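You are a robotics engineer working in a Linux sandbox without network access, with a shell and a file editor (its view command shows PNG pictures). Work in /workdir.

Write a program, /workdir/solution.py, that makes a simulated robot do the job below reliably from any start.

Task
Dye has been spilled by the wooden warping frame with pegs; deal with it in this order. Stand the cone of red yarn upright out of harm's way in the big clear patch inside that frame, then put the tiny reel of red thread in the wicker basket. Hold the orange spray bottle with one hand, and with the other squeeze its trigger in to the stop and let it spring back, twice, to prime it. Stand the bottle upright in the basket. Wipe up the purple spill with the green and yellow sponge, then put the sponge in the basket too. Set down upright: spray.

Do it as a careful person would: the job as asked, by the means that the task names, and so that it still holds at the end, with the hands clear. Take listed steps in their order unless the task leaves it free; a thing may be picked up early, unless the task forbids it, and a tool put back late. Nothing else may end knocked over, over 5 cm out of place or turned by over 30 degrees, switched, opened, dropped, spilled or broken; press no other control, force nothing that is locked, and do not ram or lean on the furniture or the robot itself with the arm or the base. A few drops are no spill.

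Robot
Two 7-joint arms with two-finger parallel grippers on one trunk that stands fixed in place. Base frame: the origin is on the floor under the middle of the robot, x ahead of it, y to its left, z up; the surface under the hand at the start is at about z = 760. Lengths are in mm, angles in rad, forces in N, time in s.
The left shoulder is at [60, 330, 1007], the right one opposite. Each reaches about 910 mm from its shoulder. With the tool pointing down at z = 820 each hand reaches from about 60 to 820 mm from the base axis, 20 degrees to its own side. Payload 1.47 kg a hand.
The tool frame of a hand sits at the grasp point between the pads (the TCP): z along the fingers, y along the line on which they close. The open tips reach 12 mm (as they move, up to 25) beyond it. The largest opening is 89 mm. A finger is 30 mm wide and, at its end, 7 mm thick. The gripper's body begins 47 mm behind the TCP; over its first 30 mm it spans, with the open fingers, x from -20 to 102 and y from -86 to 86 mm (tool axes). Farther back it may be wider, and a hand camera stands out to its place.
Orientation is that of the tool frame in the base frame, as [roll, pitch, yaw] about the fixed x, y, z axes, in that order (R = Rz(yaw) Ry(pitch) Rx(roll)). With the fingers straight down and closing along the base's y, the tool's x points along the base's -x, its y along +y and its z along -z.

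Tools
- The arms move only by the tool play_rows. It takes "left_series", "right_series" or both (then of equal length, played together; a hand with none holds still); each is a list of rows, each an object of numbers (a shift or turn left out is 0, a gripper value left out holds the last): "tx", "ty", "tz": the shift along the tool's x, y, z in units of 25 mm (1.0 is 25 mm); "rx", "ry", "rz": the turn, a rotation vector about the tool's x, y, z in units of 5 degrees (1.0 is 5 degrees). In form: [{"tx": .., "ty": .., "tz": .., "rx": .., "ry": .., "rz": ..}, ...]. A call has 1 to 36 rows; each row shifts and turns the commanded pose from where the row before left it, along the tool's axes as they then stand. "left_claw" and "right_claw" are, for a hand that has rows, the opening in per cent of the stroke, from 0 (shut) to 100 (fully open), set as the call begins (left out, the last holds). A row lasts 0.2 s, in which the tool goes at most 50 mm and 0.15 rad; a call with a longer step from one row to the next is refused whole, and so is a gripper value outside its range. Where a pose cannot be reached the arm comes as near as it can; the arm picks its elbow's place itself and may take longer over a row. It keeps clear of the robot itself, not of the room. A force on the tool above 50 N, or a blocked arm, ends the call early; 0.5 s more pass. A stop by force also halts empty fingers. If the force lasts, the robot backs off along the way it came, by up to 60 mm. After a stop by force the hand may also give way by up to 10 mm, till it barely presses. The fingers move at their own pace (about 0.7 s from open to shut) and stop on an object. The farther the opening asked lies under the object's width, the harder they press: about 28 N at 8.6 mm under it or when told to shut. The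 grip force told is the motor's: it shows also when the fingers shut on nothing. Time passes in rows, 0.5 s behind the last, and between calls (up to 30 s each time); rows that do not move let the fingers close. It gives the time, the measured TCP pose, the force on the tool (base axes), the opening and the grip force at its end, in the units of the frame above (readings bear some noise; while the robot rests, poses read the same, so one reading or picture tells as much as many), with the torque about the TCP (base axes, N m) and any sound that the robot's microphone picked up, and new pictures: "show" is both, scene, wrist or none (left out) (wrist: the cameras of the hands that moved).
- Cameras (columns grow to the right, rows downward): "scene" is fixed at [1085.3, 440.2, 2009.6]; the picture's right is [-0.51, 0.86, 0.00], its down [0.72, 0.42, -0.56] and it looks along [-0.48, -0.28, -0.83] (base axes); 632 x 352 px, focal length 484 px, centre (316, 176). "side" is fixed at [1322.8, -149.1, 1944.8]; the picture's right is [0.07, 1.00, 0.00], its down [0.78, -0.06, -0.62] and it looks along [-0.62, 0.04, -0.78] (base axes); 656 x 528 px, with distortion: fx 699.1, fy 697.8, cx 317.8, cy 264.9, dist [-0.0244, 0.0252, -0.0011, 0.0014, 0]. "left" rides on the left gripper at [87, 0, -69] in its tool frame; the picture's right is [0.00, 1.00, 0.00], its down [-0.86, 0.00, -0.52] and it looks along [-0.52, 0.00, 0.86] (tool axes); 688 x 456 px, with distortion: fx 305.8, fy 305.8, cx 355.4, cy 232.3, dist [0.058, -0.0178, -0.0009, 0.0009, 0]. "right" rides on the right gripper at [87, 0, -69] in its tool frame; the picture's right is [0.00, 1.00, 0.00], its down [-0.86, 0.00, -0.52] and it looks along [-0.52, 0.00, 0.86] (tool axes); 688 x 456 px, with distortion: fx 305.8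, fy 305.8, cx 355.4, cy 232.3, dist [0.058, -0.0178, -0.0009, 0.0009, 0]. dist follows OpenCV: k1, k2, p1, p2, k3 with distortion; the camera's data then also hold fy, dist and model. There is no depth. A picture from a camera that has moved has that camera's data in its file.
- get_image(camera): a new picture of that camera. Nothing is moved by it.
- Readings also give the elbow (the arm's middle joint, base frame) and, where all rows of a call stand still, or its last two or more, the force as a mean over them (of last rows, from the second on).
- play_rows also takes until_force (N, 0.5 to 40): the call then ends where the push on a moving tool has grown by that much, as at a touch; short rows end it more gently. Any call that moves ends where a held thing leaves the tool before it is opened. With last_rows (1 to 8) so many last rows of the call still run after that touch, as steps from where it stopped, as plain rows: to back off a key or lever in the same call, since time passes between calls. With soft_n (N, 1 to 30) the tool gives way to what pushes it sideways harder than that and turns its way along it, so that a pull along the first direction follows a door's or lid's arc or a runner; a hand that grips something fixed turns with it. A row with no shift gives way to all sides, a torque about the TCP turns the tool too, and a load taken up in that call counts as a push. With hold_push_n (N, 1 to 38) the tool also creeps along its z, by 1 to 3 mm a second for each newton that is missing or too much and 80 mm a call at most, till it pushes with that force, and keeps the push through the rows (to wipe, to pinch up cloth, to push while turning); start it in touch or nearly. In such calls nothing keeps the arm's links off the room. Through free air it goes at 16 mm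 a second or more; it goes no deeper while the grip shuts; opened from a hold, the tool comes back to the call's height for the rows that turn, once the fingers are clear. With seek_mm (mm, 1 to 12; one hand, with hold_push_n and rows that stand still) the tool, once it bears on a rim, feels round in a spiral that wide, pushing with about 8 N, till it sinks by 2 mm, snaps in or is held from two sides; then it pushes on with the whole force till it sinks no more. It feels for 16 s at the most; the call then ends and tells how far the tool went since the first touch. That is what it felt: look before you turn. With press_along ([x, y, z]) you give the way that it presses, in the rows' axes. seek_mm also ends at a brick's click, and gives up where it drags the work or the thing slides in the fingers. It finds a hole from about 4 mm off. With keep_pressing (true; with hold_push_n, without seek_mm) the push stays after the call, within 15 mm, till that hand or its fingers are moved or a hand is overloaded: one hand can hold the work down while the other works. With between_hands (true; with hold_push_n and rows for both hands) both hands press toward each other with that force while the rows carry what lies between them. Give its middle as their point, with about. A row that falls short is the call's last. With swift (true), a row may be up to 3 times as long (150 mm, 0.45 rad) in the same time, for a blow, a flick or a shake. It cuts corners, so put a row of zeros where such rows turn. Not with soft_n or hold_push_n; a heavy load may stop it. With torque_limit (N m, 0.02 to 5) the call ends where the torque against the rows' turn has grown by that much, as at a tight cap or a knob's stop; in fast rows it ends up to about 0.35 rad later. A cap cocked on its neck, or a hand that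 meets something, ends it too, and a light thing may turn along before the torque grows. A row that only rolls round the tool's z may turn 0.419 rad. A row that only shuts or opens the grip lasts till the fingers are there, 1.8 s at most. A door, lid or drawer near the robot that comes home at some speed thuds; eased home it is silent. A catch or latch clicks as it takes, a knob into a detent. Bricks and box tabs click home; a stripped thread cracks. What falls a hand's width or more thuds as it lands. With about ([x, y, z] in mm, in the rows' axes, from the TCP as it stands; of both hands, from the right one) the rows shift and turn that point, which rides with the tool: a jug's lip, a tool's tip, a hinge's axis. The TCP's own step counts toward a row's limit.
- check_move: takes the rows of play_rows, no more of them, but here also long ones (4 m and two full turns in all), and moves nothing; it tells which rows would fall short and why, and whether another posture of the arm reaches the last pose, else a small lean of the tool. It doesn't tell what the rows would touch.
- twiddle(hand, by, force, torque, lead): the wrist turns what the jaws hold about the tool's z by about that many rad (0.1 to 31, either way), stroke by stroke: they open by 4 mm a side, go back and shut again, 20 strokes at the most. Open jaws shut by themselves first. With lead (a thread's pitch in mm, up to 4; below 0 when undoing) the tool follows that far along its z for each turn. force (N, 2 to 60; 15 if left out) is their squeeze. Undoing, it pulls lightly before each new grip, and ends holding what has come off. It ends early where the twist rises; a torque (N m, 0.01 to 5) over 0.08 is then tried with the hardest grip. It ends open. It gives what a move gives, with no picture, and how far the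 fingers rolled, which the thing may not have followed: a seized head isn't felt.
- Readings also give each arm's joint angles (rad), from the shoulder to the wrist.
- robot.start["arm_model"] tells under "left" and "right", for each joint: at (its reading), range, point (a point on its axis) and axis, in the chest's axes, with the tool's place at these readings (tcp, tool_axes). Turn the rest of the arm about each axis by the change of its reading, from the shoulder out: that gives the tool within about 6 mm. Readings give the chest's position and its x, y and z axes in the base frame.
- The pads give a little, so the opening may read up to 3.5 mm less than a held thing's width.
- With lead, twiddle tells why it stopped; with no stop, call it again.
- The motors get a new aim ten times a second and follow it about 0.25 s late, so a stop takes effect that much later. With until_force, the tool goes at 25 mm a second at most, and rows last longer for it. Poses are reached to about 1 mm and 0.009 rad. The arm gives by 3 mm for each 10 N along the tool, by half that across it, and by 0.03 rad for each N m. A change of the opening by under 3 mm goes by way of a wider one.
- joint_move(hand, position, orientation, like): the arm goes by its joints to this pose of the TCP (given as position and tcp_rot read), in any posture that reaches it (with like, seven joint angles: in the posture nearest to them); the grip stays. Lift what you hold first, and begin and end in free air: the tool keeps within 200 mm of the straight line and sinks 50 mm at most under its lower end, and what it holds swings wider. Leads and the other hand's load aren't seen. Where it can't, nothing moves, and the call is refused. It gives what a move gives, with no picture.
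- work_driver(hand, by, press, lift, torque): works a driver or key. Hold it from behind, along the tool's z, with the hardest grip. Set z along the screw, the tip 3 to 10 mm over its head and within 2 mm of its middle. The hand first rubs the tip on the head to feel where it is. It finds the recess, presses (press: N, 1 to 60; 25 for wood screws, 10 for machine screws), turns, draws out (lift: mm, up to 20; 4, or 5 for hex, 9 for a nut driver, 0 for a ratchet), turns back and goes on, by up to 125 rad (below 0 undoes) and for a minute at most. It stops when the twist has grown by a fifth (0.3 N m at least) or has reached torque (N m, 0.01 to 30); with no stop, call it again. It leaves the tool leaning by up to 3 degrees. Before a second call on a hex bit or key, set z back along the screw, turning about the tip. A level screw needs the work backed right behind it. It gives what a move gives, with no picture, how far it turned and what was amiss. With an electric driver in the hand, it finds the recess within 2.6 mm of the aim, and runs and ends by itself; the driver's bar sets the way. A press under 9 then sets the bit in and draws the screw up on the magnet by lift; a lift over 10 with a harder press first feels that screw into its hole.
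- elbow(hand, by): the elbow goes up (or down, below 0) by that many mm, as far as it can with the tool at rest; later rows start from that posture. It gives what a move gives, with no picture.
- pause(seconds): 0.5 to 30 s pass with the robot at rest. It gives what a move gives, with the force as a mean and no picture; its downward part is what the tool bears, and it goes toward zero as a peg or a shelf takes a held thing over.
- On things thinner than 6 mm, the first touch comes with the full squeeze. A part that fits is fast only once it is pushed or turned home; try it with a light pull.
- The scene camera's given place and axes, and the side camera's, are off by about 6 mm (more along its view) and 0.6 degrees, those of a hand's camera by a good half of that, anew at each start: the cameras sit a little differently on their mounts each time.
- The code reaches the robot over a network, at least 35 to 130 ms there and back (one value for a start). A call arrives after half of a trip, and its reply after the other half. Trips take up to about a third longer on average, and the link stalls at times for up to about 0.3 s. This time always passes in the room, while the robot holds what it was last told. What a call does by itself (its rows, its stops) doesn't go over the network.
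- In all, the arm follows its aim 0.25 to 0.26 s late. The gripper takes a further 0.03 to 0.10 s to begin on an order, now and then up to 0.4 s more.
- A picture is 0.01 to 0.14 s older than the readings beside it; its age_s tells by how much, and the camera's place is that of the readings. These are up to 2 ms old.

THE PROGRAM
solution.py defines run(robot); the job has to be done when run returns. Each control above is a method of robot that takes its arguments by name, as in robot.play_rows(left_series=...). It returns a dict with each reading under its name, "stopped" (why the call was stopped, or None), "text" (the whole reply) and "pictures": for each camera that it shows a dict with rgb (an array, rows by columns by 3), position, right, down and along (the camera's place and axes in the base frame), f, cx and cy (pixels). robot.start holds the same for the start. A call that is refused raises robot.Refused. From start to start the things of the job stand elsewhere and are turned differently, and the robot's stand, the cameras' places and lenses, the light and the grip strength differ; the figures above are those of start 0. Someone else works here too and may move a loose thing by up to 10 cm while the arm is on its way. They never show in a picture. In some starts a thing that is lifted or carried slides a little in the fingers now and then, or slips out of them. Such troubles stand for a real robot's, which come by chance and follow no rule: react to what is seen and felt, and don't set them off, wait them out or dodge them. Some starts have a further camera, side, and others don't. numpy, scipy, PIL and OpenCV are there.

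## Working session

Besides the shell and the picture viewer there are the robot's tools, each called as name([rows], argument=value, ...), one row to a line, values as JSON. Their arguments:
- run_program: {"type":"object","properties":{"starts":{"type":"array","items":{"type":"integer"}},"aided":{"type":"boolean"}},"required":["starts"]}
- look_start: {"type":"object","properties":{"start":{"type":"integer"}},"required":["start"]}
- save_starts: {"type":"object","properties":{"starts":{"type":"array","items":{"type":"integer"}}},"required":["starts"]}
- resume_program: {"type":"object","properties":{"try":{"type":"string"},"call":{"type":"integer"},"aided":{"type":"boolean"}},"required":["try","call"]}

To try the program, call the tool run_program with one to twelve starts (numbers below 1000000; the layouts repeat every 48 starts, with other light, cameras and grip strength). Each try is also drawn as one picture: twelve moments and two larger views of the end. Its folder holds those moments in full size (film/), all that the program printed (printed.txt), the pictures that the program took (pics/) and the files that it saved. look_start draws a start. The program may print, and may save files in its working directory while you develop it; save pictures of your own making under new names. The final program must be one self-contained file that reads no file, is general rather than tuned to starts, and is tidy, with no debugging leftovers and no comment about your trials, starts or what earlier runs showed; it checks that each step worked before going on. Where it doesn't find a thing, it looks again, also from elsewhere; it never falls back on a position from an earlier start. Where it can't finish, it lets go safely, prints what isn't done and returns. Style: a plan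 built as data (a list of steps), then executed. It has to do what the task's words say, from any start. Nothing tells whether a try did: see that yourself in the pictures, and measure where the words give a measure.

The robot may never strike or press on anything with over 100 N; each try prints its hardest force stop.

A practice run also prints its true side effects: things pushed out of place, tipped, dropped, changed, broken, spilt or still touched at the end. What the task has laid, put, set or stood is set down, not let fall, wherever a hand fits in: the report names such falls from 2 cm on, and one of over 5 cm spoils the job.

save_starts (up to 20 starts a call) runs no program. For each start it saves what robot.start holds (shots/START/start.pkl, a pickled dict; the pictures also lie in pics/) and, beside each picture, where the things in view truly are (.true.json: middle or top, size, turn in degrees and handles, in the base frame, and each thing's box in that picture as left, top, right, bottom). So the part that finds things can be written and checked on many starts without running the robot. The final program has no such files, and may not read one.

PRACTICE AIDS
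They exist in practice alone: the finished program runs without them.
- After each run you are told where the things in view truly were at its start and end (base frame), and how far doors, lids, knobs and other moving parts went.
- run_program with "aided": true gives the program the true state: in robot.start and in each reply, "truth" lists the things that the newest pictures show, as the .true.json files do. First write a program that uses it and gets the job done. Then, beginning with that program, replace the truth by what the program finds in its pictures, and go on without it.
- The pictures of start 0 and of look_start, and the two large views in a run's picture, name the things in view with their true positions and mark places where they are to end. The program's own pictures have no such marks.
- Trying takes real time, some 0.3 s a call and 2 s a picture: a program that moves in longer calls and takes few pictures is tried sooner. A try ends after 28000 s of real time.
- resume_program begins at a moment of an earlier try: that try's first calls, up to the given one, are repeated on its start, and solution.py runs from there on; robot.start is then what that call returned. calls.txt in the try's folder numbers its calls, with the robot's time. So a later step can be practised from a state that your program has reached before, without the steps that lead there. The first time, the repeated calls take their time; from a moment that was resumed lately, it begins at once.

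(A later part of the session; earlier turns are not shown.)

View /workdir/dev/r.png

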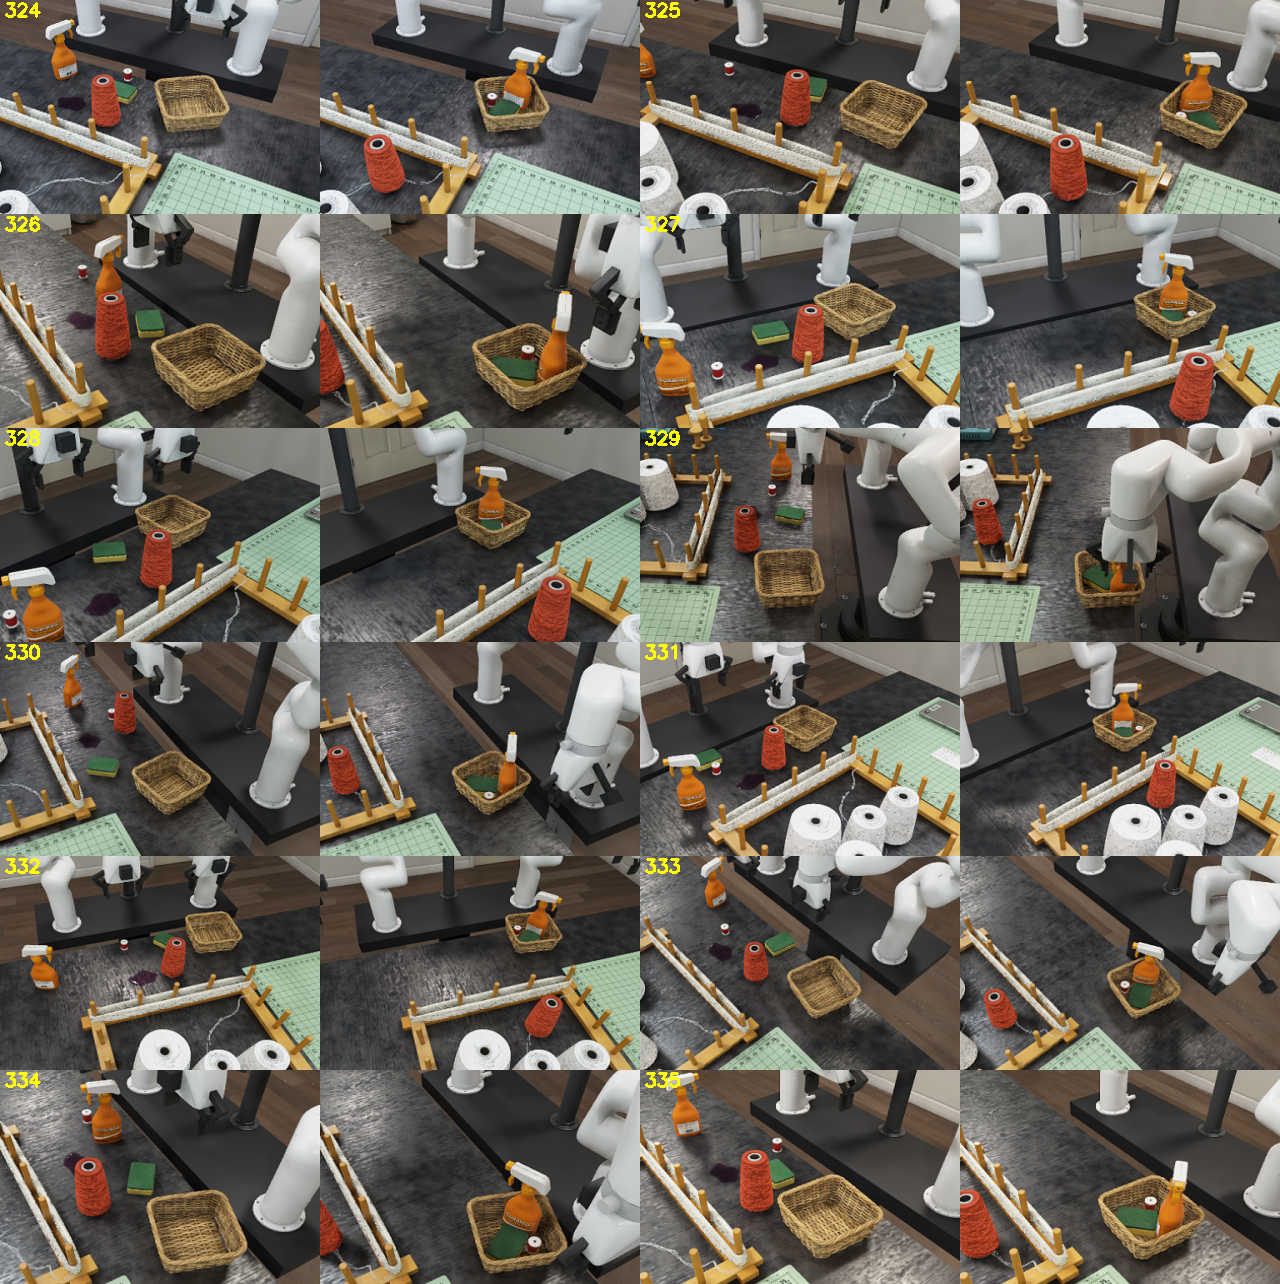

